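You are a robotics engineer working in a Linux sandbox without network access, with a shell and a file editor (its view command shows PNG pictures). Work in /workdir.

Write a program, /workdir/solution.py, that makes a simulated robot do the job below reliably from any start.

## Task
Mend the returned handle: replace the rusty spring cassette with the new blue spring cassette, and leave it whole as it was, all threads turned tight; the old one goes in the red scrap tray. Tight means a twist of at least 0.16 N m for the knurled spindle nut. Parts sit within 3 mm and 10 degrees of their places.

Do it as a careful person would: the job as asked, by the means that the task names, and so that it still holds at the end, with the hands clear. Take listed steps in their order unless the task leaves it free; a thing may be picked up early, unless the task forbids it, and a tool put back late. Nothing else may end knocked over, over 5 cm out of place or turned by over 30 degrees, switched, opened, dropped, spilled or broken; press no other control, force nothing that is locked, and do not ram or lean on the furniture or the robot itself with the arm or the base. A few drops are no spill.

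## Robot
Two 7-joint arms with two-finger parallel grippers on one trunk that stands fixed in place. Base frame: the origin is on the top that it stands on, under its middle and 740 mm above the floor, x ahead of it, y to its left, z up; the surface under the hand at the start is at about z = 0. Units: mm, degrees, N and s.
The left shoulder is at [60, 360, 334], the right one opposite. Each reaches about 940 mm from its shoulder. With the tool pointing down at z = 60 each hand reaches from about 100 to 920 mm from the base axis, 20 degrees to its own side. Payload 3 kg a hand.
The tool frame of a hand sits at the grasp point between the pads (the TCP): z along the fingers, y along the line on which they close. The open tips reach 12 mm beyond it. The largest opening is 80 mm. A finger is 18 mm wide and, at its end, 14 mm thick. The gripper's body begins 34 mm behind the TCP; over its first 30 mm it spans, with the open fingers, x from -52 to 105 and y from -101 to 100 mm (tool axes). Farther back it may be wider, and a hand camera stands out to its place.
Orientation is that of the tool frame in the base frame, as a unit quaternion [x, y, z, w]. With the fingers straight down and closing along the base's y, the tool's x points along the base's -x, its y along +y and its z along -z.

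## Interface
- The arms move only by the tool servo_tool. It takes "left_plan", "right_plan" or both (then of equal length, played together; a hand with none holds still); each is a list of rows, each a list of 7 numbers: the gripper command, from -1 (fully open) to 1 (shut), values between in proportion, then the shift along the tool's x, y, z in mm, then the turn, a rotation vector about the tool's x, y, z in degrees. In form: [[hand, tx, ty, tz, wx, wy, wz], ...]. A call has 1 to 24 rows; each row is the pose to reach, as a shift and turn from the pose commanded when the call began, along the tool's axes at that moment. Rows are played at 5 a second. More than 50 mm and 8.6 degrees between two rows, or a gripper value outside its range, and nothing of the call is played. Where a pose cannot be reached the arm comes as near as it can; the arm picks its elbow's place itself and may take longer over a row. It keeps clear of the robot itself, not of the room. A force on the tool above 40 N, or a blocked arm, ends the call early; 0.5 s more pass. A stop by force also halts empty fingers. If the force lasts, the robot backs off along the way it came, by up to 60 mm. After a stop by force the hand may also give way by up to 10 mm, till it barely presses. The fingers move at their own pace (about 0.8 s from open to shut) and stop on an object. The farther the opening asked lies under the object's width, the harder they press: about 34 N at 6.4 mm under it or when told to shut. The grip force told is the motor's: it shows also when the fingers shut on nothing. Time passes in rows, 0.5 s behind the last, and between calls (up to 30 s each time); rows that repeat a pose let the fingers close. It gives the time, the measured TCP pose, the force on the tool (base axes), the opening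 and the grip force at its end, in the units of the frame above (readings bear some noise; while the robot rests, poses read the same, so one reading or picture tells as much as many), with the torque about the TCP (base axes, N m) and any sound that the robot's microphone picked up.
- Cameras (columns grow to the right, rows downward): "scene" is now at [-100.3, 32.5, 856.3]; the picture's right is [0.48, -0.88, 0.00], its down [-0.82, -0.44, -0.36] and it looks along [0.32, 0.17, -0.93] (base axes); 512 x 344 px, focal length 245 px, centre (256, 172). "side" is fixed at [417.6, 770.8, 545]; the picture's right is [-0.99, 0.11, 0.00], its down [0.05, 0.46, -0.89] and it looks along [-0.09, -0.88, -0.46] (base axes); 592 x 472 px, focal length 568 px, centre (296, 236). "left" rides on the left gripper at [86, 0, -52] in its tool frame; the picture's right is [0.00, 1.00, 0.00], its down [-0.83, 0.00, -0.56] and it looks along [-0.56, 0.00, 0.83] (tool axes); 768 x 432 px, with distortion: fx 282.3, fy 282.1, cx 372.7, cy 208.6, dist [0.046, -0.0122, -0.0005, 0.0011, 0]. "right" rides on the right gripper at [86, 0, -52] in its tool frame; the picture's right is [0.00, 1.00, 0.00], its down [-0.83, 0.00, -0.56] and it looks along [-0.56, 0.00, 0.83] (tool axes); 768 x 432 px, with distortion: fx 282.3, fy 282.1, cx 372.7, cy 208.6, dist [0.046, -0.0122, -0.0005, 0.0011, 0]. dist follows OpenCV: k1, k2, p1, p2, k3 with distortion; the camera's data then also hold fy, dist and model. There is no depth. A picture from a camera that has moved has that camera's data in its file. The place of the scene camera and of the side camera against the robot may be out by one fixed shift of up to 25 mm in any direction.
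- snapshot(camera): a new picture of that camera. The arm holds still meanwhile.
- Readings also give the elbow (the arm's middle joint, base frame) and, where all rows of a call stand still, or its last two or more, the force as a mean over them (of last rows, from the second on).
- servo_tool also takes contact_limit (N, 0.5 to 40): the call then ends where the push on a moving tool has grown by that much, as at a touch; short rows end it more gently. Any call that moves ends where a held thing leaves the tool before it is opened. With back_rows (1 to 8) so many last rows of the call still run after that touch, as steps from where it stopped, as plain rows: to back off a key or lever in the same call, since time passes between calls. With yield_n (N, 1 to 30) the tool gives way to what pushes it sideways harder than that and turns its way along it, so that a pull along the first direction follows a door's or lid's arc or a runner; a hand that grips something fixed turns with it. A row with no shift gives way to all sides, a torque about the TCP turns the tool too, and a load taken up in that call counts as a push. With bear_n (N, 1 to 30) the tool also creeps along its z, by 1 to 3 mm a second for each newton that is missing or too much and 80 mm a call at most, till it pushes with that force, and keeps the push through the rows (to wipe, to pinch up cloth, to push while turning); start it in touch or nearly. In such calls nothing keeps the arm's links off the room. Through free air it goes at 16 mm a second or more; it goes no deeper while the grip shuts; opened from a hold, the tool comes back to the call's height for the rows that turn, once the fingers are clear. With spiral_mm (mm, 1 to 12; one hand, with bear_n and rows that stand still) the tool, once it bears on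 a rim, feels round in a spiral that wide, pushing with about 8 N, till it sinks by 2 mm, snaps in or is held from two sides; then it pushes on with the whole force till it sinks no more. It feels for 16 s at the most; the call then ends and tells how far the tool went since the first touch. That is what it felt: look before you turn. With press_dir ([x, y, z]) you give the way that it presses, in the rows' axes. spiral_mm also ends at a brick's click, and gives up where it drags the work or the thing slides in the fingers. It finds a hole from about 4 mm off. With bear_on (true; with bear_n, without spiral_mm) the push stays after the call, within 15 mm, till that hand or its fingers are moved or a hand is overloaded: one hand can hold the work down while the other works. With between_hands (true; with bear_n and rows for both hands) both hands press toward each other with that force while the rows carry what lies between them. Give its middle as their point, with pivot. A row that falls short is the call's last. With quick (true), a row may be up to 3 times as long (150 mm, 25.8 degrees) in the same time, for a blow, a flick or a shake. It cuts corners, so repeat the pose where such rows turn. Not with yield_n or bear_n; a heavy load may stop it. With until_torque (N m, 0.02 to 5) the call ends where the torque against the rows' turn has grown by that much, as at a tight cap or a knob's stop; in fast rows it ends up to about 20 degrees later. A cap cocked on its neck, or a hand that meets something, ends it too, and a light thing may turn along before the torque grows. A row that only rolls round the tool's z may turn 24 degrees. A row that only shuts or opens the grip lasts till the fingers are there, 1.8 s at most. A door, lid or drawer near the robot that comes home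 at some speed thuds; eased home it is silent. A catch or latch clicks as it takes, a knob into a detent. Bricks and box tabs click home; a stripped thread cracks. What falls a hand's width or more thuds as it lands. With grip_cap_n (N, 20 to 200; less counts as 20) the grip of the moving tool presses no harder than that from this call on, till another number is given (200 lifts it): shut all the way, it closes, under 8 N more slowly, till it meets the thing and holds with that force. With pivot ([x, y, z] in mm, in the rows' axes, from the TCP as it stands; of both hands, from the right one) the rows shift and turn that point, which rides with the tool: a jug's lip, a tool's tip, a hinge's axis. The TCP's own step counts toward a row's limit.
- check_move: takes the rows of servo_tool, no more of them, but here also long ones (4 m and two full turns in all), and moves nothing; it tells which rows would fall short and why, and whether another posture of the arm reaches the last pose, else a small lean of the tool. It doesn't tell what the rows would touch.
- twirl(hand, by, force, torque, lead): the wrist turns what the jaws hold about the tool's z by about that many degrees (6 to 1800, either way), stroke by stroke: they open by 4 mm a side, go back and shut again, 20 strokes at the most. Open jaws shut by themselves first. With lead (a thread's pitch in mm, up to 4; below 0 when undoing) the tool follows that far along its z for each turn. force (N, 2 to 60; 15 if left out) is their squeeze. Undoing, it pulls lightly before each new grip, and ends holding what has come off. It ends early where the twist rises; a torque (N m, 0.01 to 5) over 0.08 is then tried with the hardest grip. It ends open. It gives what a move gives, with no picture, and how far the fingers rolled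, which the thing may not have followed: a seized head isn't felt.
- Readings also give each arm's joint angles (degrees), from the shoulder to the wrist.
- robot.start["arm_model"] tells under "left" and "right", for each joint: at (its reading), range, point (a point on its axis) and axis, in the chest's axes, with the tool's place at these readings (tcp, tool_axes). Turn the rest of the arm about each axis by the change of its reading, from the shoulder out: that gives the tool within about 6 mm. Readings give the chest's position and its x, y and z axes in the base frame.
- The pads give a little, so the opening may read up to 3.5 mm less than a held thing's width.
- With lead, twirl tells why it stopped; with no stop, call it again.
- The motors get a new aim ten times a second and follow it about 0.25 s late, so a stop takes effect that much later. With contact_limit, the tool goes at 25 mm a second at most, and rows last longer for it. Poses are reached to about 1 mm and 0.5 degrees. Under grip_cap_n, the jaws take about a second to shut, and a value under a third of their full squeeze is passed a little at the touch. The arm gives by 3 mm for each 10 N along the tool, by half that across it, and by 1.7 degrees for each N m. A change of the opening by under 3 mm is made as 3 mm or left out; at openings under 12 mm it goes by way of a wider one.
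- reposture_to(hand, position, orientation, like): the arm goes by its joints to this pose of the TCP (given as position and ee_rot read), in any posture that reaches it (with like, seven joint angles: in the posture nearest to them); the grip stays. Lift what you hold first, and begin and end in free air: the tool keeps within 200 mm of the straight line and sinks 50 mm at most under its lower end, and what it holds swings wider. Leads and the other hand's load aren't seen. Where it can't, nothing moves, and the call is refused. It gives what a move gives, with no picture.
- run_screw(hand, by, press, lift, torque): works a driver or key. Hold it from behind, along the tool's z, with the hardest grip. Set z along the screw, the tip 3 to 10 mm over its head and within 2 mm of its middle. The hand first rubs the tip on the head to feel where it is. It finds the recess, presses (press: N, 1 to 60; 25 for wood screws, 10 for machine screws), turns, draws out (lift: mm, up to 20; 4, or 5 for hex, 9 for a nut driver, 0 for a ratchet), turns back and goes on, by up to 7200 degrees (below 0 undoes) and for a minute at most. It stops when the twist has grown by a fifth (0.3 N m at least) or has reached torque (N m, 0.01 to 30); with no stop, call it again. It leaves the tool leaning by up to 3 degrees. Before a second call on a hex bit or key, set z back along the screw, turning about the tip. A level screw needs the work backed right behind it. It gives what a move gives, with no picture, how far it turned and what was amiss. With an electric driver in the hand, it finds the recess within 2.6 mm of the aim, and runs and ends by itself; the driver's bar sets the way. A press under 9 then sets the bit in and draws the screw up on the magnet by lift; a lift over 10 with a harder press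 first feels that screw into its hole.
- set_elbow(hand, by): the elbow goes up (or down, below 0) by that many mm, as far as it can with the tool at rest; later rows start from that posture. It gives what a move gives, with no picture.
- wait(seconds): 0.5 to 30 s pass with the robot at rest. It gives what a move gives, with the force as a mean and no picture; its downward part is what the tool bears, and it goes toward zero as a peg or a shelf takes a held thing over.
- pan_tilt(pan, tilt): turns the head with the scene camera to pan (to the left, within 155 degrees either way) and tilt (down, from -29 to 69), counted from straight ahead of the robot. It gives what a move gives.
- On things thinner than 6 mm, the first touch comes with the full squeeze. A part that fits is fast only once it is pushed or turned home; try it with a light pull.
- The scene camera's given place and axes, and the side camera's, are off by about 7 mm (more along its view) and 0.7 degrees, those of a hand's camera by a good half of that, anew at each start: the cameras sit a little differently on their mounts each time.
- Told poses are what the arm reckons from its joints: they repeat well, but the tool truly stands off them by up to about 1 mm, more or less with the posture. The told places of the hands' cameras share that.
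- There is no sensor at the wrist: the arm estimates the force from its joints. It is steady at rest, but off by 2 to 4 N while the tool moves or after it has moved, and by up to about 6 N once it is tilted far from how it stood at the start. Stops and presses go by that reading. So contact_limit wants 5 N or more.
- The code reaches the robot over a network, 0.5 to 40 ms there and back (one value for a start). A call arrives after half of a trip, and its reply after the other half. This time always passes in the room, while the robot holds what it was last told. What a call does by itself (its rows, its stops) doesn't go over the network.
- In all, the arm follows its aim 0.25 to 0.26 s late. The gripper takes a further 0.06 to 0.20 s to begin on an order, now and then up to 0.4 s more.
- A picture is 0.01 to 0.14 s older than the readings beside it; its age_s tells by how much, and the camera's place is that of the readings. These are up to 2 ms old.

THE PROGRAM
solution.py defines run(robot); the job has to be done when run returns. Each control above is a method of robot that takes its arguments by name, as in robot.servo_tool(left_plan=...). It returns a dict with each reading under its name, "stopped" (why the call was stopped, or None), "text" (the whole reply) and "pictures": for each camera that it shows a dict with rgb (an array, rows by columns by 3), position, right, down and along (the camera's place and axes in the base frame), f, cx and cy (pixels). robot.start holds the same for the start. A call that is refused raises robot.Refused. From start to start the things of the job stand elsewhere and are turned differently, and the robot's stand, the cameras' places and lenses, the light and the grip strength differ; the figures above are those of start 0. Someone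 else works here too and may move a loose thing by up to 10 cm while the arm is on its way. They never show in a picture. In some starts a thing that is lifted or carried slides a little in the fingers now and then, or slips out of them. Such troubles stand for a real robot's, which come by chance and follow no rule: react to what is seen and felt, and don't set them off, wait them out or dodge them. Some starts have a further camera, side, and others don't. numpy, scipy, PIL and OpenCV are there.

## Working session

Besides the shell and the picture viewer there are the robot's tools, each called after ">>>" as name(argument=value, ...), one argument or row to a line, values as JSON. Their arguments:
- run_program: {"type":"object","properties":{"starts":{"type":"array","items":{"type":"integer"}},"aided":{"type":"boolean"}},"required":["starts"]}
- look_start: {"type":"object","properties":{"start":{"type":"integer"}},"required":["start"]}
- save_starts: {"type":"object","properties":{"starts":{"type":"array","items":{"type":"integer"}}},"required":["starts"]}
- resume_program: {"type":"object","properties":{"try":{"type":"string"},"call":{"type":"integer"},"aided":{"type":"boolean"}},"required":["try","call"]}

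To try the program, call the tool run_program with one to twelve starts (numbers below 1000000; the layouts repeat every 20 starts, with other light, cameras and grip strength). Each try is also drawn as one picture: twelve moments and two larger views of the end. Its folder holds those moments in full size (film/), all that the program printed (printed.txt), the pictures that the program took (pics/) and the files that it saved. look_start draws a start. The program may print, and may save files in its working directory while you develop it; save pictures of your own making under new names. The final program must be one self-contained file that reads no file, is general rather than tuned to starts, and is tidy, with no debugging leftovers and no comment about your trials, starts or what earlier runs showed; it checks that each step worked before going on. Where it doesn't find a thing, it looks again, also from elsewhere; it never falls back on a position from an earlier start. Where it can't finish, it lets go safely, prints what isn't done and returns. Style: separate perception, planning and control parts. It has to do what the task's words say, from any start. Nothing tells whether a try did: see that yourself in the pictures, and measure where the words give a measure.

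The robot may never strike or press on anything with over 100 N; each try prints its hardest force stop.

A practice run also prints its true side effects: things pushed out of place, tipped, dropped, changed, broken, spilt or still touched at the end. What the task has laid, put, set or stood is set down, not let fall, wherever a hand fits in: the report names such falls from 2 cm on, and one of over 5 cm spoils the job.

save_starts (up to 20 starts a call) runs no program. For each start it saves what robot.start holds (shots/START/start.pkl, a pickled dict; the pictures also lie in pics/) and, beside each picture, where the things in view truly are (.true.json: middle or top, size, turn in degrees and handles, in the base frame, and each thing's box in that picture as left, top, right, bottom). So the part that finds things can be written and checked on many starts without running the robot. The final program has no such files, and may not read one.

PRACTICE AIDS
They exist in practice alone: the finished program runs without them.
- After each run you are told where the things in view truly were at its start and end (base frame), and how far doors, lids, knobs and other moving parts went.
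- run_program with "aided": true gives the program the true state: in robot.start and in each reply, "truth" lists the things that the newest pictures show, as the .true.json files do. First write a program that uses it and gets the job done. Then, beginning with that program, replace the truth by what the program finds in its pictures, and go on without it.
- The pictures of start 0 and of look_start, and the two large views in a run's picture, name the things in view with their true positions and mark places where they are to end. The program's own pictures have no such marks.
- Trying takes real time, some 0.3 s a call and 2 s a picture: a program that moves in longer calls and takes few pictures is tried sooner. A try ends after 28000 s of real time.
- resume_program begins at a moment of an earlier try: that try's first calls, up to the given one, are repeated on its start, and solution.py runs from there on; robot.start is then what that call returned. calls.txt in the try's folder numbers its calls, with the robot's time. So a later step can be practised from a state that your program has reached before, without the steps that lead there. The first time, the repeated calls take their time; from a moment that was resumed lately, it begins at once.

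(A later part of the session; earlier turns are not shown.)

```bash
cd /workdir; ls; ls dev; wc -l src/*.py; awk 'length>120' src/*.py | wc -l
```

```text
__pycache__
bak
dev
pics
runs
shots
solution.py
src
start0
v
ba.py
base.py
crop.py
drops.py
ds.sh
e1.py
e10.py
e11.py
e12.py
e13.py
e15.py
e2.py
e3.py
e4.py
e5.py
e6.py
e7.py
e8.py
e9.py
ed.py
f.sh
fix1.npy
hooks.py
kin.py
lg.sh
m2.py
m3.py
m4.py
meas.py
mk.sh
mont.py
nutdrop.py
nutoff.py
pic.py
r1.py
rake.py
resume.py
slips.py
spindle.pkl
sum.sh
t1.py
t10.py
t11.py
t12.py
t13.py
t14.py
t15.py
t16.py
t17.py
t18.py
t2.py
t20.py
t21.py
t22.py
t23.py
t24.py
t25.py
t26.py
t27.py
t28.py
t29.py
t3.py
t30.py
t31.py
t32.py
t33.py
t34.py
t35.py
t36.py
t37.py
t38.py
t39.py
t4.py
t40.py
t41.py
t42.py
t43.py
t44.py
t45.py
t46.py
t47.py
t48.py
t49.py
t4all.sh
t5.py
t50.py
t51.py
t52.py
t53.py
t54.py
t55.py
t56.py
t57.py
t6.py
t7.py
t8.py
t9.py
tp.py
unused.py
x1.py
x2.py
x3.py
   250 src/a_head.py
   448 src/b_perception.py
   631 src/c_planning.py
   667 src/d_control.py
  1996 total
1
```

```bash
cd /workdir; cat src/a_head.py; cat src/b_perception.py
```

```text
"""Mend the returned handle: swap its rusty spring cassette for the new blue one.

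The stack on the square spindle is, from below: spring cassette, stop cam, knurled nut, dust cup.
Units are mm, degrees, N and s. Poses are 4 x 4 matrices in the base frame unless named otherwise.
The file has four parts: what the things look like, perception, planning and control.
"""
import contextlib
import itertools
from dataclasses import dataclass

import cv2
import numpy as np
from scipy.ndimage import gaussian_filter1d
from scipy.optimize import least_squares
from scipy.spatial.transform import Rotation


class Trouble(Exception):
    """A step could not be done."""


class OutOfReach(Trouble):
    """A part can't be taken from where it lies."""


class Mishap(Trouble):
    """Something went wrong that another try may put right."""


class Blocked(Mishap):
    """The arm did not get to where it was sent."""


# ======================================================================================
# Poses
# ======================================================================================

def shift(x, y, z):
    pose = np.eye(4)
    pose[:3, 3] = x, y, z
    return pose


def turn(x, y, z):
    pose = np.eye(4)
    pose[:3, :3] = Rotation.from_rotvec([x, y, z], degrees=True).as_matrix()
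    return pose


def frame(place, yaw=0.0):
    return shift(*place) @ turn(0, 0, yaw)


def tool_pose(place, yaw, lean=0.0):
    """Fingers down, the camera toward yaw + 180; a lean tips the fingers toward the camera's side."""
    return frame(place, yaw) @ turn(0, 180, 0) @ turn(0, lean, 0)


def raised(pose, height):
    return shift(0, 0, height) @ pose


def inverse(pose):
    return np.linalg.inv(pose)


def carry(pose, points):
    """Points (n, 3) moved by one pose or by a stack of them."""
    return points @ np.swapaxes(pose[..., :3, :3], -1, -2) + pose[..., None, :3, 3]


def heading(pose):
    return bearing(pose[:3, 0])


def tilt(pose):
    return float(np.degrees(np.arccos(min(1.0, abs(pose[2, 2])))))


def wrap(angle):
    return (angle + 180.0) % 360.0 - 180.0


def apart(a, b):
    """Level distance between two poses."""
    return float(np.linalg.norm(a[:2, 3] - b[:2, 3]))


def unit(vectors):
    return vectors / (np.linalg.norm(vectors, axis=-1, keepdims=True) + 1e-9)


def bearing(vector):
    return float(np.degrees(np.arctan2(vector[1], vector[0])))


def rotation_vector(pose):
    return Rotation.from_matrix(pose[:3, :3]).as_rotvec(degrees=True)


def grid(half_x, half_y, step):
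    x, y = np.meshgrid(np.arange(-half_x, half_x + 1e-6, step), np.arange(-half_y, half_y + 1e-6, step))
    return np.c_[x.ravel(), y.ravel(), np.zeros(x.size)]


# ======================================================================================
# The things
# ======================================================================================
# An outline is an array of edge points, one row each: place (3), level outward normal (2), the
# height of the wall under the edge, the colour channel, and whether the inside is higher (1) or
# lower (-1) in that channel, or either (0).

LIGHT, BLUE, YELLOW, RED, BROWN = range(5)


def ring(radius, z, channel, sign, count, wall=0.0, skip=0.0):
    angle = np.radians(np.linspace(skip, 360 - skip, count, endpoint=bool(skip)))
    c, s = np.cos(angle), np.sin(angle)
    return np.c_[radius * c, radius * s, np.full(count, z), c, s, np.tile([wall, channel, sign], (count, 1))]


def side(start, end, z, channel, sign, count, wall=0.0):
    """A straight edge with the inside to its left."""
    start, along = np.array(start, float), np.subtract(end, start)
    points = start + np.linspace(0.15, 0.85, count)[:, None] * along
    normal = np.array([along[1], -along[0]]) / np.linalg.norm(along)
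    return np.c_[points, np.tile([z, *normal, wall, channel, sign], (count, 1))]


def oblong(x0, x1, y0, y1, z, channel, sign, count, wall=0.0):
    corners = [(x0, y0), (x1, y0), (x1, y1), (x0, y1)]
    return np.vstack([side(corners[i], corners[(i + 1) % 4], z, channel, sign, count, wall) for i in range(4)])


def lug(root, reach, half, z, channel, sign):
    corners = [(root, -half), (reach, -half), (reach, half), (root, half)]
    return np.vstack([side(corners[i], corners[i + 1], z, channel, sign, 6, z) for i in range(3)])


def drum_edges(radius, height, channel, sign, bore):
    """The edges that a round part shows from any side, with x toward the camera: its contour, and those on its face."""
    flanks = [(0, s * radius, z, 0, s, 0, channel, sign) for s in (-1, 1) for z in np.linspace(0.15, 0.85, 5) * height]
    return (np.vstack([ring(radius, height, channel, sign, 24, wall=height), flanks]),
            np.vstack([ring(radius, height, LIGHT, 0, 7, skip=110) * [-1, 1, 1, -1, 1, 1, 1, 1],
                       ring(bore, height, channel if sign else LIGHT, -1, 12 * (bore > 0))]))


@dataclass(frozen=True, eq=False)
class Part:
    """A loose round part. Its frame is under its middle, with x toward the lug, if it has one."""
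    name: str
    radius: float
    height: float
    reach: float          # radius with the lug
    rise: float           # how far above its underside the finger tips take it
    rests: tuple          # heights at which its underside may rest on the spindle, its seat first
    lug_way: float        # its yaw in the handle
    rings: np.ndarray     # the edges that look the same however it is turned
    marks: np.ndarray     # the edges that show how it is turned
    body: tuple           # the edges that it shows however it has fallen
    tint: tuple           # the range of its hue (red is 0, yellow 90) and that of its saturation
    plain: float          # the score by which it is plainly known then
    telltale: tuple       # an edge that only one face has (radius, channel, sign), and whether that is the underside

    @property
    def seat(self):
        return self.rests[0]

    @property
    def keyed(self):
        return len(self.marks) > 0

    @property
    def opening(self):
        """How wide the jaws open to go round it."""
        return 2 * self.radius + 20

    @property
    def play(self):
        """How far it can slide down in the fingers before they lose it."""
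        return self.height - self.rise

    @property
    def outline(self):
        return np.vstack([self.rings, self.marks])

    @property
    def flip(self):
        """From its frame to the frame that it seems to have when it lies upside down, and back."""
        return shift(0, 0, self.height) @ turn(180, 0, 0)

    def middle(self, pose):
        return pose[:3, 3] + pose[:3, 2] * self.height / 2

    def middle_height(self, upness):
        """How high its middle is above level ground, where its axis has that upward part."""
        return self.radius * np.sqrt(np.maximum(0, 1 - upness ** 2)) + self.height / 2 * np.abs(upness)


def cassette(name, channel, coloured_to, tint, telltale):
    """A spring cassette whose colour reaches out to that radius."""
    marks = np.vstack([lug(18.7, 24.0, 3.5, 12, channel, 1), oblong(-4.2, 4.2, -4.2, 4.2, 13, channel, -1, 4)])
    return Part(name, 18.7, 13, 24.3, 3.5, (80, SQUARE_TOP, STUD_TOP), -90,
                ring(coloured_to, 13, channel, 1, 48, wall=13, skip=18), marks,
                drum_edges(18.7, 13, channel, 1, 4.7), tint, 0.8, telltale)


# The handle's frame is on the bench under the spindle, with y toward the yellow label.
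HOLDER_FOOT = 8.0
PLATE_TOP = 80.0
CLAMP_TOP = 84.0
CLAMP_PLACES = (-100, 100)
SQUARE_TOP = 101.0
STUD_TOP = 110.0
LABEL = oblong(-12, 12, 40, 80, PLATE_TOP, YELLOW, 1, 10)
HOLDER = np.vstack([LABEL, side((-55, 150), (-55, -150), 8, LIGHT, -1, 16, wall=8),
                    side((-55, -150), (55, -150), 8, LIGHT, -1, 6, wall=8),
                    side((55, -150), (55, 150), 8, LIGHT, -1, 16, wall=8),
                    side((55, 150), (-55, 150), 8, LIGHT, -1, 6, wall=8)])
CUP_TOP = np.vstack([ring(28, 120, channel, 1, 24) for channel in (YELLOW, LIGHT)])
PLATE = np.vstack([LABEL] + [side((32 * s, y * s), (32 * s, (y + 60) * s), PLATE_TOP, LIGHT, 1, 8)
                             for s in (-1, 1) for y in (-92, 32)])
THREAD_PITCH = 1.0
THREAD_TURNS = 6.2

NO_MARKS = np.zeros((0, 8))
NEW = cassette("blue spring cassette", BLUE, 18.7, (-140, -90, 0.12, 9), (16.0, BLUE, -1, False))
OLD = cassette("rusty spring cassette", BROWN, 18.4, (9, 45, 0.14, 9), None)
CAM = Part("stop cam", 13.2, 9, 22.5, 1.8, (93, SQUARE_TOP, STUD_TOP), 90,
           ring(13.2, 8.6, YELLOW, 1, 36, wall=8.2, skip=30),
           np.vstack([lug(13.2, 22.0, 5.0, 7, YELLOW, 1), oblong(-4.25, 4.25, -4.25, 4.25, 9, YELLOW, -1, 5)]),
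           drum_edges(13.2, 9, YELLOW, 1, 4.7), (45, 85, 0.2, 9), 0.85, None)
NUT = Part("spindle nut", 12.8, 12, 13, 1.8, (102, 102 + THREAD_TURNS * THREAD_PITCH), 0,
           np.vstack([ring(12.8, 12, LIGHT, 0, 32, wall=12), ring(3.3, 12, LIGHT, -1, 20)]), NO_MARKS,
           drum_edges(12.8, 12, LIGHT, 0, 3.3), (-180, 180, 0, 0.3), 0.45, (9.2, LIGHT, 1, True))
CUP = Part("dust cup", 28, 40, 28, 16, (80,), 0,
           np.vstack([ring(27.9, 38, YELLOW, 1, 48, wall=38), ring(27.9, 38.5, LIGHT, 1, 48)]), NO_MARKS,
           drum_edges(28, 40, YELLOW, 1, 0), (35, 95, 0.04, 0.2), 0.5, (26.0, LIGHT, -1, True))

TRAY = oblong(-55, 55, -75, 75, 26, RED, 1, 10, wall=26)
TRAY_FLOOR = 4.0

# The leaflet's frame is under the middle of its front edge, with x away from the reader. Its print is
# given as patches (left, right, bottom, top, brightness) on the sloping board.
LEAFLET_SLOPE = turn(0, 30, 0)
LEAFLET_PRINT = [(195, -70, 280, 296, -1), (-62, -192, 48, 90, -1), (-55, -180, 126, 136, -1),
                 (80, 0, 72, 84, -1), (20, -35, 46, 64, -1), (180, 115, 192, 210, -1), (95, -195, 144, 154, -1),
                 (198, 130, 14, 32, -1), (-58, -195, 14, 32, 1), (-58, -195, 102, 118, 1), (95, -45, 14, 30, 1),
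                 (95, -45, 118, 136, 1), (195, 108, 146, 172, 1), (95, -195, 226, 240, 1), (-85, -200, 280, 298, 1)]


# ======================================================================================
# Perception
# ======================================================================================

SEEN = 0.5                                      # the share of its outline by which a part counts as seen


class View:
    """One picture of a hand camera: colour channels, and where points of the room lie in it."""

    def __init__(self, picture, mount_error):
        rgb = picture["rgb"].astype(np.float32)
        middle = rgb[: rgb.shape[0] * 2 // 3].reshape(-1, 3)[::5]
        plain = middle[middle.sum(1) > np.percentile(middle.sum(1), 45)]
        cast = np.median(plain / (plain.mean(1, keepdims=True) + 1), axis=0)
        rgb = cv2.GaussianBlur(rgb / (cast * np.median(plain.mean(1)) + 1), (0, 0), 0.6)
        r, g, b = np.moveaxis(rgb, 2, 0)
        grey = (r + g + b) / 3
        self.rgb = rgb
        self.channels = np.dstack([np.sqrt(grey), b - r, (r + g) / 2 - b, 1.5 * (r - g), (g - b) / (grey + 0.1)])
        axes = np.array([picture["right"], picture["down"], picture["along"]], float).T
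        self.told = np.eye(4)
        self.told[:3, :3] = Rotation.from_matrix(axes).as_matrix()
        self.told[:3, 3] = picture["position"]
        self.lens = picture["f"], picture.get("fy", picture["f"]), picture["cx"], picture["cy"]
        self.distortion = np.array(picture.get("dist", np.zeros(5)), float)
        self.correct(mount_error)

    def correct(self, mount_error):
        """Allow for how the camera sits on the hand: a shift and a turn from its told pose."""
        self.pose = self.told @ shift(*mount_error[:3]) @ turn(*mount_error[3:])
        self.place = self.pose[:3, 3]
        self.aim = self.place - self.pose[:3, 2] * self.place[2] / min(self.pose[2, 2], -0.3)

    def project(self, points):
        """The pixels (column, row) at which the points are seen."""
        local = (points - self.place) @ self.pose[:3, :3]
        depth = np.maximum(local[..., 2], 1.0)
        x, y = np.clip(local[..., 0] / depth, -1.6, 1.6), np.clip(local[..., 1] / depth, -1.2, 1.2)
        k1, k2, p1, p2, k3 = self.distortion
        r2 = x * x + y * y
        stretch = 1 + r2 * (k1 + r2 * (k2 + r2 * k3))
        fx, fy, cx, cy = self.lens
        return np.stack([cx + fx * (x * stretch + 2 * p1 * x * y + p2 * (r2 + 2 * x * x)),
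                         cy + fy * (y * stretch + 2 * p2 * x * y + p1 * (r2 + 2 * y * y))], axis=-1)

    def inside(self, pixels):
        rows, columns = self.channels.shape[:2]
        u, v = pixels[..., 0], pixels[..., 1]
        return (u >= 1) & (u < columns - 2) & (v >= 1) & (v < rows - 2)

    def sample(self, pixels, channel):
        """Interpolated values of the given channels; outside the picture those of its border."""
        rows, columns = self.channels.shape[:2]
        u, v = np.clip(pixels[..., 0], 0, columns - 1.001), np.clip(pixels[..., 1], 0, rows - 1.001)
        i, j = v.astype(int), u.astype(int)
        a, b, c = v - i, u - j, self.channels
        return ((c[i, j, channel] * (1 - b) + c[i, j + 1, channel] * b) * (1 - a)
                + (c[i + 1, j, channel] * (1 - b) + c[i + 1, j + 1, channel] * b) * a)

    def pixel_size(self, points):
        return np.linalg.norm(points - self.place, axis=-1) / self.lens[0]

    def seen_edges(self, outline, pose, offsets=0.0):
        """Places and normals of an outline's edges; a wall that faces the camera ends at its foot."""
        normals = outline[:, 3:5] @ pose[:3, :2].T
        points = carry(pose, outline[:, :3]) + offsets
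        facing = ((self.place - points) * normals).sum(-1) > 0
        return points - (facing * outline[:, 5])[..., None] * pose[:3, 2], normals


def contrast(view, outline, points, normals, width, plain=0.15):
    """How well (up to 1) the picture shows each of the outline's edges, for sets of their places and normals.

    A step as large as plain counts nearly in full. One that may go either way must stand out from the grain inside.
    """
    channel, sign = outline[:, 6].astype(int), outline[:, 7]
    across = normals * np.maximum(width, view.pixel_size(points))[..., None]
    outside = view.project(points + across)
    inner = view.sample(view.project(points - across), channel)
    step = inner - view.sample(outside, channel)
    grain = 0 if sign.all() else inner - view.sample(view.project(points - 2.2 * across), channel)
    return np.tanh(np.where(sign == 0, np.abs(step) - np.abs(grain), step * sign) / plain) * view.inside(outside)


def by_score(found):
    return found[1]


def batches(rows):
    return np.array_split(rows, len(rows) // 1500 + 1)


def contrast_scores(view, outline, pose, offsets, width=1.2):
    """How well the outline fits the picture with its pose moved by each of the offsets."""
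    return np.concatenate([contrast(view, outline, *view.seen_edges(outline, pose, batch[:, None]), width).mean(1)
                           for batch in batches(offsets)])
< truncated lines 349-429 >
..., 3] + offsets)]
    if not len(offsets):
        return near, 0.0
    scores = contrast_scores(view, part.rings[::2], near, offsets)
    yaws = np.arange(0, 360, 6.0) if part.keyed else [0.0]
    tries = [best_turn(view, part.outline, shift(*offset) @ near, yaws, grid(step, step, step / 2))
             for offset in peaks(offsets, scores, 3, part.radius / 2)]
    pose, share = fit_level([view], part.outline, max(tries, key=by_score)[0])
    return (pose if part.keyed else frame(pose[:3, 3], heading(near))), share


def find_on_spindle(view, part, handle):
    """The part's pose on the spindle, at its seat or caught higher up, and the fit's share.

    The nut's rim is faint and as wide as the cam under it, so half of its share is that it hides the cam's brass.
    """
    def at(height):
        yaws = np.arange(0, 360, 5.0) if part.keyed else [0.0]
        pose, _ = best_turn(view, part.outline, raised(handle, height), yaws, grid(1, 1, 1))
        values, share = fit_edges([view], part.outline, lambda v: shift(*v[:3]) @ pose @ turn(0, 0, v[3]),
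                                  (0.4, 0.4, 0.4, 10))
        return frame(raised(handle, height)[:3, 3], heading(pose) + values[3] * part.keyed), share

    pose, share = max(map(at, part.rests), key=lambda found: found[1] + 0.1 * (found[0][2, 3] == part.seat))
    if part is NUT:
        share = (share + likely(view, NUT, carry(pose, ring(8, 0, LIGHT, 0, 12)[:, :3])).mean()) / 2
    return pose, share


def likely(view, part, points):
    """Which of the points are in the picture and have the part's colour there; for the grey nut, also some detail."""
    pixels, scale = view.project(points), 1 / view.pixel_size(view.aim)
    seen = view.inside(pixels)
    u, v = (pixels * seen[:, None]).round().astype(int).T
    smooth = cv2.GaussianBlur(view.rgb, (0, 0), 4 * scale)
    if part is NUT:
        seen &= cv2.GaussianBlur(np.abs(view.rgb - smooth).mean(-1), (0, 0), 6 * scale)[v, u] > 0.028
    r, g, b = smooth[v, u].T
    hue, saturation = np.degrees(np.arctan2(g - b, r - g)), np.hypot(g - b, r - g) / ((r + g + b) / 3 + 0.1)
    least_hue, most_hue, least, most = part.tint
    return seen & (least_hue <= hue) & (hue <= most_hue) & (least <= saturation) & (saturation <= most)


def unchanged(pairs, points):
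    """Which of the points have nothing new round them, by pairs of earlier and later pictures from the same places."""
    patches, seen, changed = points[:, None] + grid(8, 8, 4), np.zeros(len(points)), np.zeros(len(points))
    for before, after in pairs:
        old, new = (view.sample(view.project(patches), LIGHT) for view in (before, after))
        inside = after.inside(after.project(points))
        seen += inside
        changed += inside & ((new - old).std(1) > 0.025 + 0.25 * old.std(1))
    return changed < np.minimum(seen // 2, 2)


def nut_scores(view, middles, turned, squareness, contour):
    """The nut mirrors what is round it and has a faint contour, so its dark bore and its knurl count as well."""
    ribs = [ring(NUT.radius, z, LIGHT, 0, 17, skip=120)[:, :3] * [-1, 1, 1] for z in (-1.5, 1.5)]
    spots = np.vstack([*ribs, ring(6.3, 6, LIGHT, 0, 8)[:, :3], [0, 0, 5.5]])
    pixels = view.project(middles + spots @ turned)
    light = view.sample(pixels, LIGHT)
    grey = np.abs(view.sample(pixels, BLUE)) < 0.25 * (light ** 2 + 0.1)
    lower, upper, face, centre = np.split(light, [17, 34, 42], axis=1)
    along = np.abs(upper - lower)
    knurl = np.tanh((np.abs(np.diff(lower + upper)) - along[:, 1:] - along[:, :-1]) / 0.08).mean(1)
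    darker = np.tanh((face - centre) / 0.15)
    bore = (darker.mean(1) + darker.min(1)) / 2
    scores = np.average([contour, knurl, bore], axis=0, weights=[
        np.full(len(bore), 1.5), 1.5 * (1 - squareness ** 2), np.clip(3 * squareness - 0.3, 0, 1)])
    greyness = np.where(squareness > 0.75, grey[:, 34:42].mean(1), grey[:, :34].mean(1))
    return scores * (1 + greyness) / 2 * view.inside(pixels).all(1)


def lie_scores(view, part, lies, width):
    """How well the part fits the picture for each way to lie: a row of its middle and the direction of its axis.

    Half of the score is that of the worst of the four sides, so that a bar or a corner won't pass for the part.
    """
    edges, on_face = np.vstack(part.body), np.repeat([False, True], [len(some) for some in part.body])
    middles, axes = lies[:, None, :3], lies[:, None, 3:]
    rays = unit(view.place - middles)
    squareness = (rays * axes).sum(-1, keepdims=True)
    z = np.where(squareness < 0, -axes, axes)
    y = unit(np.cross(z, rays))
    turned = np.concatenate([np.cross(y, z), y, z], axis=1)
    points, normals = middles + (edges[:, :3] - [0, 0, part.height / 2]) @ turned, edges[:, 3:5] @ turned[:, :2]
    points -= ((((view.place - points) * normals).sum(-1) > 0) * edges[:, 5])[..., None] * z
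    outward = unit((np.abs(squareness) + 0.05) * normals - (normals * rays).sum(-1, keepdims=True) * z)
    values = contrast(view, edges, points, outward, width, plain=0.05)
    if part is NUT:
        return nut_scores(view, middles, turned, np.abs(squareness[:, 0, 0]), values[:, ~on_face].mean(1))
    weights = np.where(on_face, np.minimum(1, 2 * np.abs(squareness[..., 0])), 1)
    ways = outward @ np.concatenate([y, -y, np.cross(y, rays), np.cross(rays, y)], axis=1).swapaxes(1, 2)
    sides = np.maximum(ways, 0) ** 4 * ~on_face[:, None]
    return ((values * weights).sum(1) / weights.sum(1) + ((values[..., None] * sides).sum(1) / sides.sum(1)).min(1)) / 2


def mean_lie_scores(views, part, lies, width):
    return np.concatenate([np.mean([lie_scores(view, part, batch, width) for view in views], axis=0)
                           for batch in batches(lies)])


def refine_lie(views, part, lies, floor):
    """Vary the best of the ways to lie ever more finely. Returns the pose that fits best, and its score.

    No lie sinks into the floor, and one that rests on it, flat or on the rim, is preferred to one that leans.
    """
    chance = np.random.default_rng(0)
    spread = np.array([0.4, 0.4, 0.4 if len(views) > 1 else 0.1, 0.05, 0.05, 0.05])
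    for width in (3.0, 2.5, 2.0, 1.6, 1.3, 1.0, 0.8, 0.8):
        resting = lies.copy()
        resting[:, 3:] *= np.where(np.abs(lies[:, 5:]) > 0.7, [0, 0, 1], [1, 1, 0])
        resting[:, 2] = 0
        kept = []
        for family in (resting, lies):
            family[:, 3:] = unit(family[:, 3:])
            family[:, 2] = np.maximum(family[:, 2], floor(family[:, :3]) + part.middle_height(family[:, 5]))
            scores = mean_lie_scores(views, part, family, width)
            kept.append((family[np.argsort(-scores)[:20]], scores.max()))
        best = np.vstack([family for family, _ in kept])
        lies = np.vstack([best, np.repeat(best, 15, axis=0) + chance.normal(size=(15 * len(best), 6)) * width * spread])
    (lie, *_), score = kept[int(kept[1][1] > kept[0][1] + 0.08)]
    axis = lie[3:] * (-1 if lie[5] < 0 else 1)
    slope = np.degrees(np.arctan2(np.hypot(*axis[:2]), axis[2]))
    return frame(lie[:3], bearing(axis)) @ turn(0, slope, 0) @ shift(0, 0, -part.height / 2), score


def find_fallen(views, part, places, floor):
    """How the part may lie, flat, leaning or on its side, at any of the places: a few poses with their scores."""
    places = places[np.mean([likely(view, part, places + [0, 0, part.middle_height(0.9)]) for view in views], 0) >= 0.5]
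    if not len(places):
        return []
    axes = [(turn(0, 0, yaw) @ turn(0, slope, 0))[:3, 2]
            for slope, yaws in ((0, [0]), (45, range(0, 360, 45)), (90, range(0, 180, 15))) for yaw in yaws]
    lies = np.vstack([np.c_[places + [0, 0, part.middle_height(axis[2])], np.tile(axis, (len(places), 1))]
                      for axis in axes])
    scores, levels = mean_lie_scores(views, part, lies, 2.5), floor(lies[:, :3])
    found = [refine_lie(views, part, lies[np.linalg.norm(lies[:, :3] - middle, axis=1) < 10], floor)
             for level in set(levels) for middle in peaks(lies[levels == level, :3], scores[levels == level], 3, 15)]
    return sorted(found, key=by_score, reverse=True)


@dataclass
class Sighting:
    """How a part that was lost seems to lie. From a sureness of 1 on it is plainly known."""
    sureness: float = 0.0
    pose: np.ndarray = None
    flat: bool = False          # on the spindle or on something else that is known


def sight_part(views, part, near, room):
    """What close views from several sides show of a part near that place."""
    fits = [find_part(view, part, frame((*near[:2], room.floor(near[None])[0])), 12) for view in views]
    if all(share > SEEN + 0.15 and apart(pose, fits[0][0]) < 2.5 for pose, share in fits):
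        return Sighting(1, fits[0][0], True)
    places = room.resting_places(part, near, 18)
    found = find_fallen(views, part, np.vstack([places, places + [0, 0, 8]]), room.floor_for(part))
    if not found:
        return Sighting()
    pose, sureness = found[0][0], found[0][1] / part.plain
    if part is NUT:                             # face on it scores higher, and so does what looks like it
        sureness *= 1 - 0.2 * abs(pose[2, 2])
    if tilt(pose) > 15:
        return Sighting(sureness, pose)
    level = frame(part.middle(pose) - [0, 0, part.height / 2])
    above_floor = level[2, 3] - room.floor(level[None, :3, 3])[0]
    if apart(level, room.handle) < 4:
        fits = [find_on_spindle(views[-1], part, room.handle)]
    elif abs(above_floor) < 2:
        fits = [find_part(view, part, raised(level, -above_floor), 3) for view in views]
    else:
        return Sighting(sureness, level)
    share = np.median([share for _, share in fits])
    if share > SEEN + 0.15 and sureness > 0.7:
        return Sighting(max(1, sureness), fits[0][0], True)
    return Sighting(sureness, fits[0][0], True) if share > SEEN and tilt(pose) < 1 else Sighting(sureness, level)


def upside_down(view, part, pose):
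    """Whether a part that lies flat shows its underside. It takes a close and slanted view to tell."""
    if part.telltale is None:
        return False
    radius, channel, sign, underneath = part.telltale
    near_arc = ring(radius, part.height, channel, sign, 15, skip=135)
    strength = find_edges(view, near_arc, frame(pose[:3, 3], bearing(pose[:3, 3] - view.place)), 2.5)[2]
    return (np.median(strength) > 0.15) == underneath


def colour_blobs(view, channel, least, height, area_range):
    """Level patches of a colour at a height, of about the given area, as poses with y along their length."""
    colour = view.channels[..., channel] / (view.rgb.mean(-1) + 0.15)
    mask = cv2.morphologyEx((colour > least).astype(np.uint8), cv2.MORPH_CLOSE, np.ones((3, 3), np.uint8))
    fx, fy, cx, cy = view.lens
    matrix = np.array([[fx, 0, cx], [0, fy, cy], [0, 0, 1.0]])
    found = []
    for contour in cv2.findContours(mask, cv2.RETR_EXTERNAL, cv2.CHAIN_APPROX_SIMPLE)[0]:
        flat = cv2.undistortPoints(contour.astype(np.float64), matrix, view.distortion)[:, 0]
        rays = np.c_[flat, np.ones(len(flat))] @ view.pose[:3, :3].T
        if len(rays) < 4 or rays[:, 2].max() > -0.2:
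            continue
        points = view.place + rays * ((height - view.place[2]) / rays[:, 2:])
        (x, y), (width, length), angle = cv2.minAreaRect(points[:, :2].astype(np.float32))
        if area_range[0] < width * length < area_range[1]:
            found.append(frame((x, y, 0), wrap(2 * (angle + (90 if width > length else 0))) / 2))
    return found


def find_handle(view):
    """The handle in its holder, found by its yellow label and the cup next to that; None if it isn't seen."""
    tries = []
    for label, way in itertools.product(colour_blobs(view, YELLOW, 0.45, PLATE_TOP, (550, 1400)), (0, 180)):
        pose, score = max((best_turn(view, HOLDER, label @ turn(0, 0, way + yaw) @ shift(0, -60, 0), [0.0],
                                     grid(4, 4, 2), 3.0) for yaw in range(-8, 9, 2)), key=by_score)
        if best_turn(view, CUP_TOP, pose, [0.0], grid(8, 8, 2), 3.0)[1] > 0.25:
            tries.append((pose, score))
    pose, score = max(tries, key=by_score, default=(None, 0))
    return fit_level([view], HOLDER, pose)[0] if score > 0.5 else None


def find_tray(view, last=None):
    """The red tray, where it was last or elsewhere; None if it isn't seen."""
    guesses = colour_blobs(view, RED, 0.6, 20, (13000, 26000)) + ([] if last is None else [last])
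    tries = [fit_level([view], TRAY, tray, reaches=(10, 5, 2.5)) for tray in guesses]
    pose, share = max(tries, key=by_score, default=(None, 0))
    return pose if share > 0.4 else None


def find_leaflet(views, handle):
    """The leaflet that stands behind the handle, found by its print; None if it isn't seen."""
    patches = [(np.c_[np.zeros(14), np.tile(np.linspace(left, right, 7), 2), np.repeat([bottom + 2, top - 2], 7)],
                np.full(14, shade)) for left, right, bottom, top, shade in LEAFLET_PRINT]
    spots = carry(LEAFLET_SLOPE, np.vstack([patch[0] for patch in patches]))
    shades = np.concatenate([patch[1] for patch in patches])

    def scores(pose, offsets):
        total = 0.0
        for view in views:
            pixels = view.project(carry(pose, spots) + offsets[:, None])
            seen = view.inside(pixels)
            light = np.minimum(view.sample(pixels, LIGHT), 1.1)
            count = seen.sum(1, keepdims=True) + 1e-6
            light = (light - (light * seen).sum(1, keepdims=True) / count) * seen
            total = total + (light * shades).sum(1) / np.sqrt(((light ** 2).sum(1) + 0.3) * len(shades))
        return total / len(views)

    pose, score = handle @ shift(200, 0, 0), 0.0
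    for offsets, yaws in ((grid(144, 240, 12), np.arange(-32, 33, 4)), (grid(12, 12, 3), np.arange(-4, 5))):
        table = np.array([scores(pose @ turn(0, 0, yaw), offsets) for yaw in yaws])
        i, j = np.unravel_index(table.argmax(), table.shape)
        pose, score = shift(*offsets[j]) @ pose @ turn(0, 0, yaws[i]), table[i, j]
    return pose if score > 0.35 else None


def calibrate(views, handle):
    """From close views of the handle from several sides: the camera's mount error and the handle's pose."""
    label = np.array([[0, 60, PLATE_TOP]])
    seen = [view.project(carry(best_turn(view, PLATE, handle, [0.0], grid(14, 14, 1))[0], label)) for view in views]
    spread = np.array([4, 4, 4, 0.4, 0.4, 0.4, 10, 10, 2])

    def pose_of(values):
        for view in views:
            view.correct(values[:6])
        return shift(*values[6:8], 0) @ handle @ turn(0, 0, values[8])

    def label_misses(values):
        middle = carry(pose_of(values), label)
        return np.r_[np.ravel([view.project(middle) - pixel for view, pixel in zip(views, seen)]) / 2, values / spread]

    rough = least_squares(label_misses, np.zeros(9)).x
    values, share = fit_edges(views, PLATE, lambda values: pose_of(rough + values), spread, reaches=(6, 3, 2, 1.5))
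    return (rough + values)[:6], pose_of(rough + values), share
```

```bash
cd /workdir; sed -n 95,185p src/b_perception.py
```

```text
def contrast_scores(view, outline, pose, offsets, width=1.2):
    """How well the outline fits the picture with its pose moved by each of the offsets."""
    return np.concatenate([contrast(view, outline, *view.seen_edges(outline, pose, batch[:, None]), width).mean(1)
                           for batch in batches(offsets)])


def best_turn(view, outline, pose, yaws, offsets, width=1.2):
    """The best of the pose's variants, turned by the yaws and moved by the offsets, with its score."""
    table = np.array([contrast_scores(view, outline, pose @ turn(0, 0, yaw), offsets, width) for yaw in yaws])
    i, j = np.unravel_index(table.argmax(), table.shape)
    return shift(*offsets[j]) @ pose @ turn(0, 0, yaws[i]), table[i, j]


def find_edges(view, outline, pose, reach):
    """For each edge point: the pixel of the strongest fitting edge across it, its normal, its strength."""
    points, normals = view.seen_edges(outline, pose)
    pixels = view.project(points)
    along = view.project(points + 0.5 * np.cross(pose[:3, 2], normals)) - pixels
    across = np.c_[-along[:, 1], along[:, 0]] / (np.linalg.norm(along, axis=1, keepdims=True) + 1e-9)
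    across *= np.sign(((view.project(points + 0.5 * normals) - pixels) * across).sum(1))[:, None]
    steps = np.arange(-reach - 3, reach + 3.01, 0.25)
    profile = view.sample(pixels[:, None] + steps[:, None] * across[:, None], outline[:, 6:7].astype(int))
    fall = -gaussian_filter1d(profile, 2.5, axis=1, order=1, mode="nearest") * 12
    fall = np.where(outline[:, 7:8] == 0, np.abs(fall), fall * outline[:, 7:8])
    peak = (fall > np.roll(fall, 1, 1)) & (fall >= np.roll(fall, -1, 1)) & (np.abs(steps) <= reach)
    best = np.argmax(fall * peak * (1 - 0.4 * (steps / reach) ** 2), axis=1).clip(1, len(steps) - 2)
    before, strength, after = (fall[np.arange(len(best)), best + k] for k in (-1, 0, 1))
    place = steps[best] + 0.125 * (before - after) / np.minimum(before - 2 * strength + after, -1e-9)
    found = peak[np.arange(len(best)), best] & view.inside(pixels)
    return pixels + np.where(found, place, 0)[:, None] * across, across, np.where(found, strength, 0)


def fit_edges(views, outline, pose_of, spread, reaches=(3, 2, 1.5), faint=0.04):
    """Fit parameters, each expected within its spread of zero, so that the outline lies on the edges.

    Returns the parameters and the share of the outline that then lies on an edge.
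    """
    spread = np.array(spread, float)
    values = np.zeros(len(spread))

    def misses(values):
        pose = pose_of(values)
        return np.concatenate([((view.project(view.seen_edges(outline, pose)[0]) - pixels) * across).sum(1)
                               for view, (pixels, across, _) in zip(views, edges)])

    for reach in reaches:
        pose = pose_of(values)
        edges = [find_edges(view, outline, pose, reach) for view in views]
        strength = np.concatenate([edge[2] for edge in edges])
        weight = np.clip(strength / (3 * faint), 0, 1) * (strength > faint)
        scale = reach / 4

        def residuals(values):
            miss = misses(values)
            return np.r_[weight * np.sign(miss) * np.sqrt(np.log1p((miss / scale) ** 2)), values / spread]

        values = least_squares(residuals, values, x_scale=spread, max_nfev=25).x
    return values, float(np.mean((np.abs(misses(values)) < 1.0) & (strength > faint)))


def fit_level(views, outline, pose, **options):
    """Refine the place and yaw of a thing whose height is known."""
    def pose_of(v):
        return shift(v[0], v[1], 0) @ pose @ turn(0, 0, v[2])

    values, share = fit_edges(views, outline, pose_of, (5, 5, 10), **options)
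    return pose_of(values), share


def peaks(offsets, scores, count, spacing):
    """The best few offsets that lie apart from one another."""
    scores, chosen = scores.copy(), []
    while len(chosen) < count and np.isfinite(scores.max()):
        chosen.append(offsets[scores.argmax()])
        scores[np.linalg.norm(offsets - chosen[-1], axis=1) < spacing] = -np.inf
    return chosen


def find_part(view, part, near, span, allowed=None):
    """The part's pose, standing at the height of the pose near and within span of it, and the fit's share."""
    step = float(np.clip(view.pixel_size(near[:3, 3]) * 1.5, 1.2, 2.2))
    offsets = grid(span, span, step)
    offsets = offsets[view.inside(view.project(near[:3, 3] + offsets + [0, 0, part.height]))]
    if allowed is not None and len(offsets):
        offsets = offsets[allowed(near[:3, 3] + offsets)]
    if not len(offsets):
        return near, 0.0
    scores = contrast_scores(view, part.rings[::2], near, offsets)
    yaws = np.arange(0, 360, 6.0) if part.keyed else [0.0]
    tries = [best_turn(view, part.outline, shift(*offset) @ near, yaws, grid(step, step, step / 2))
             for offset in peaks(offsets, scores, 3, part.radius / 2)]
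```

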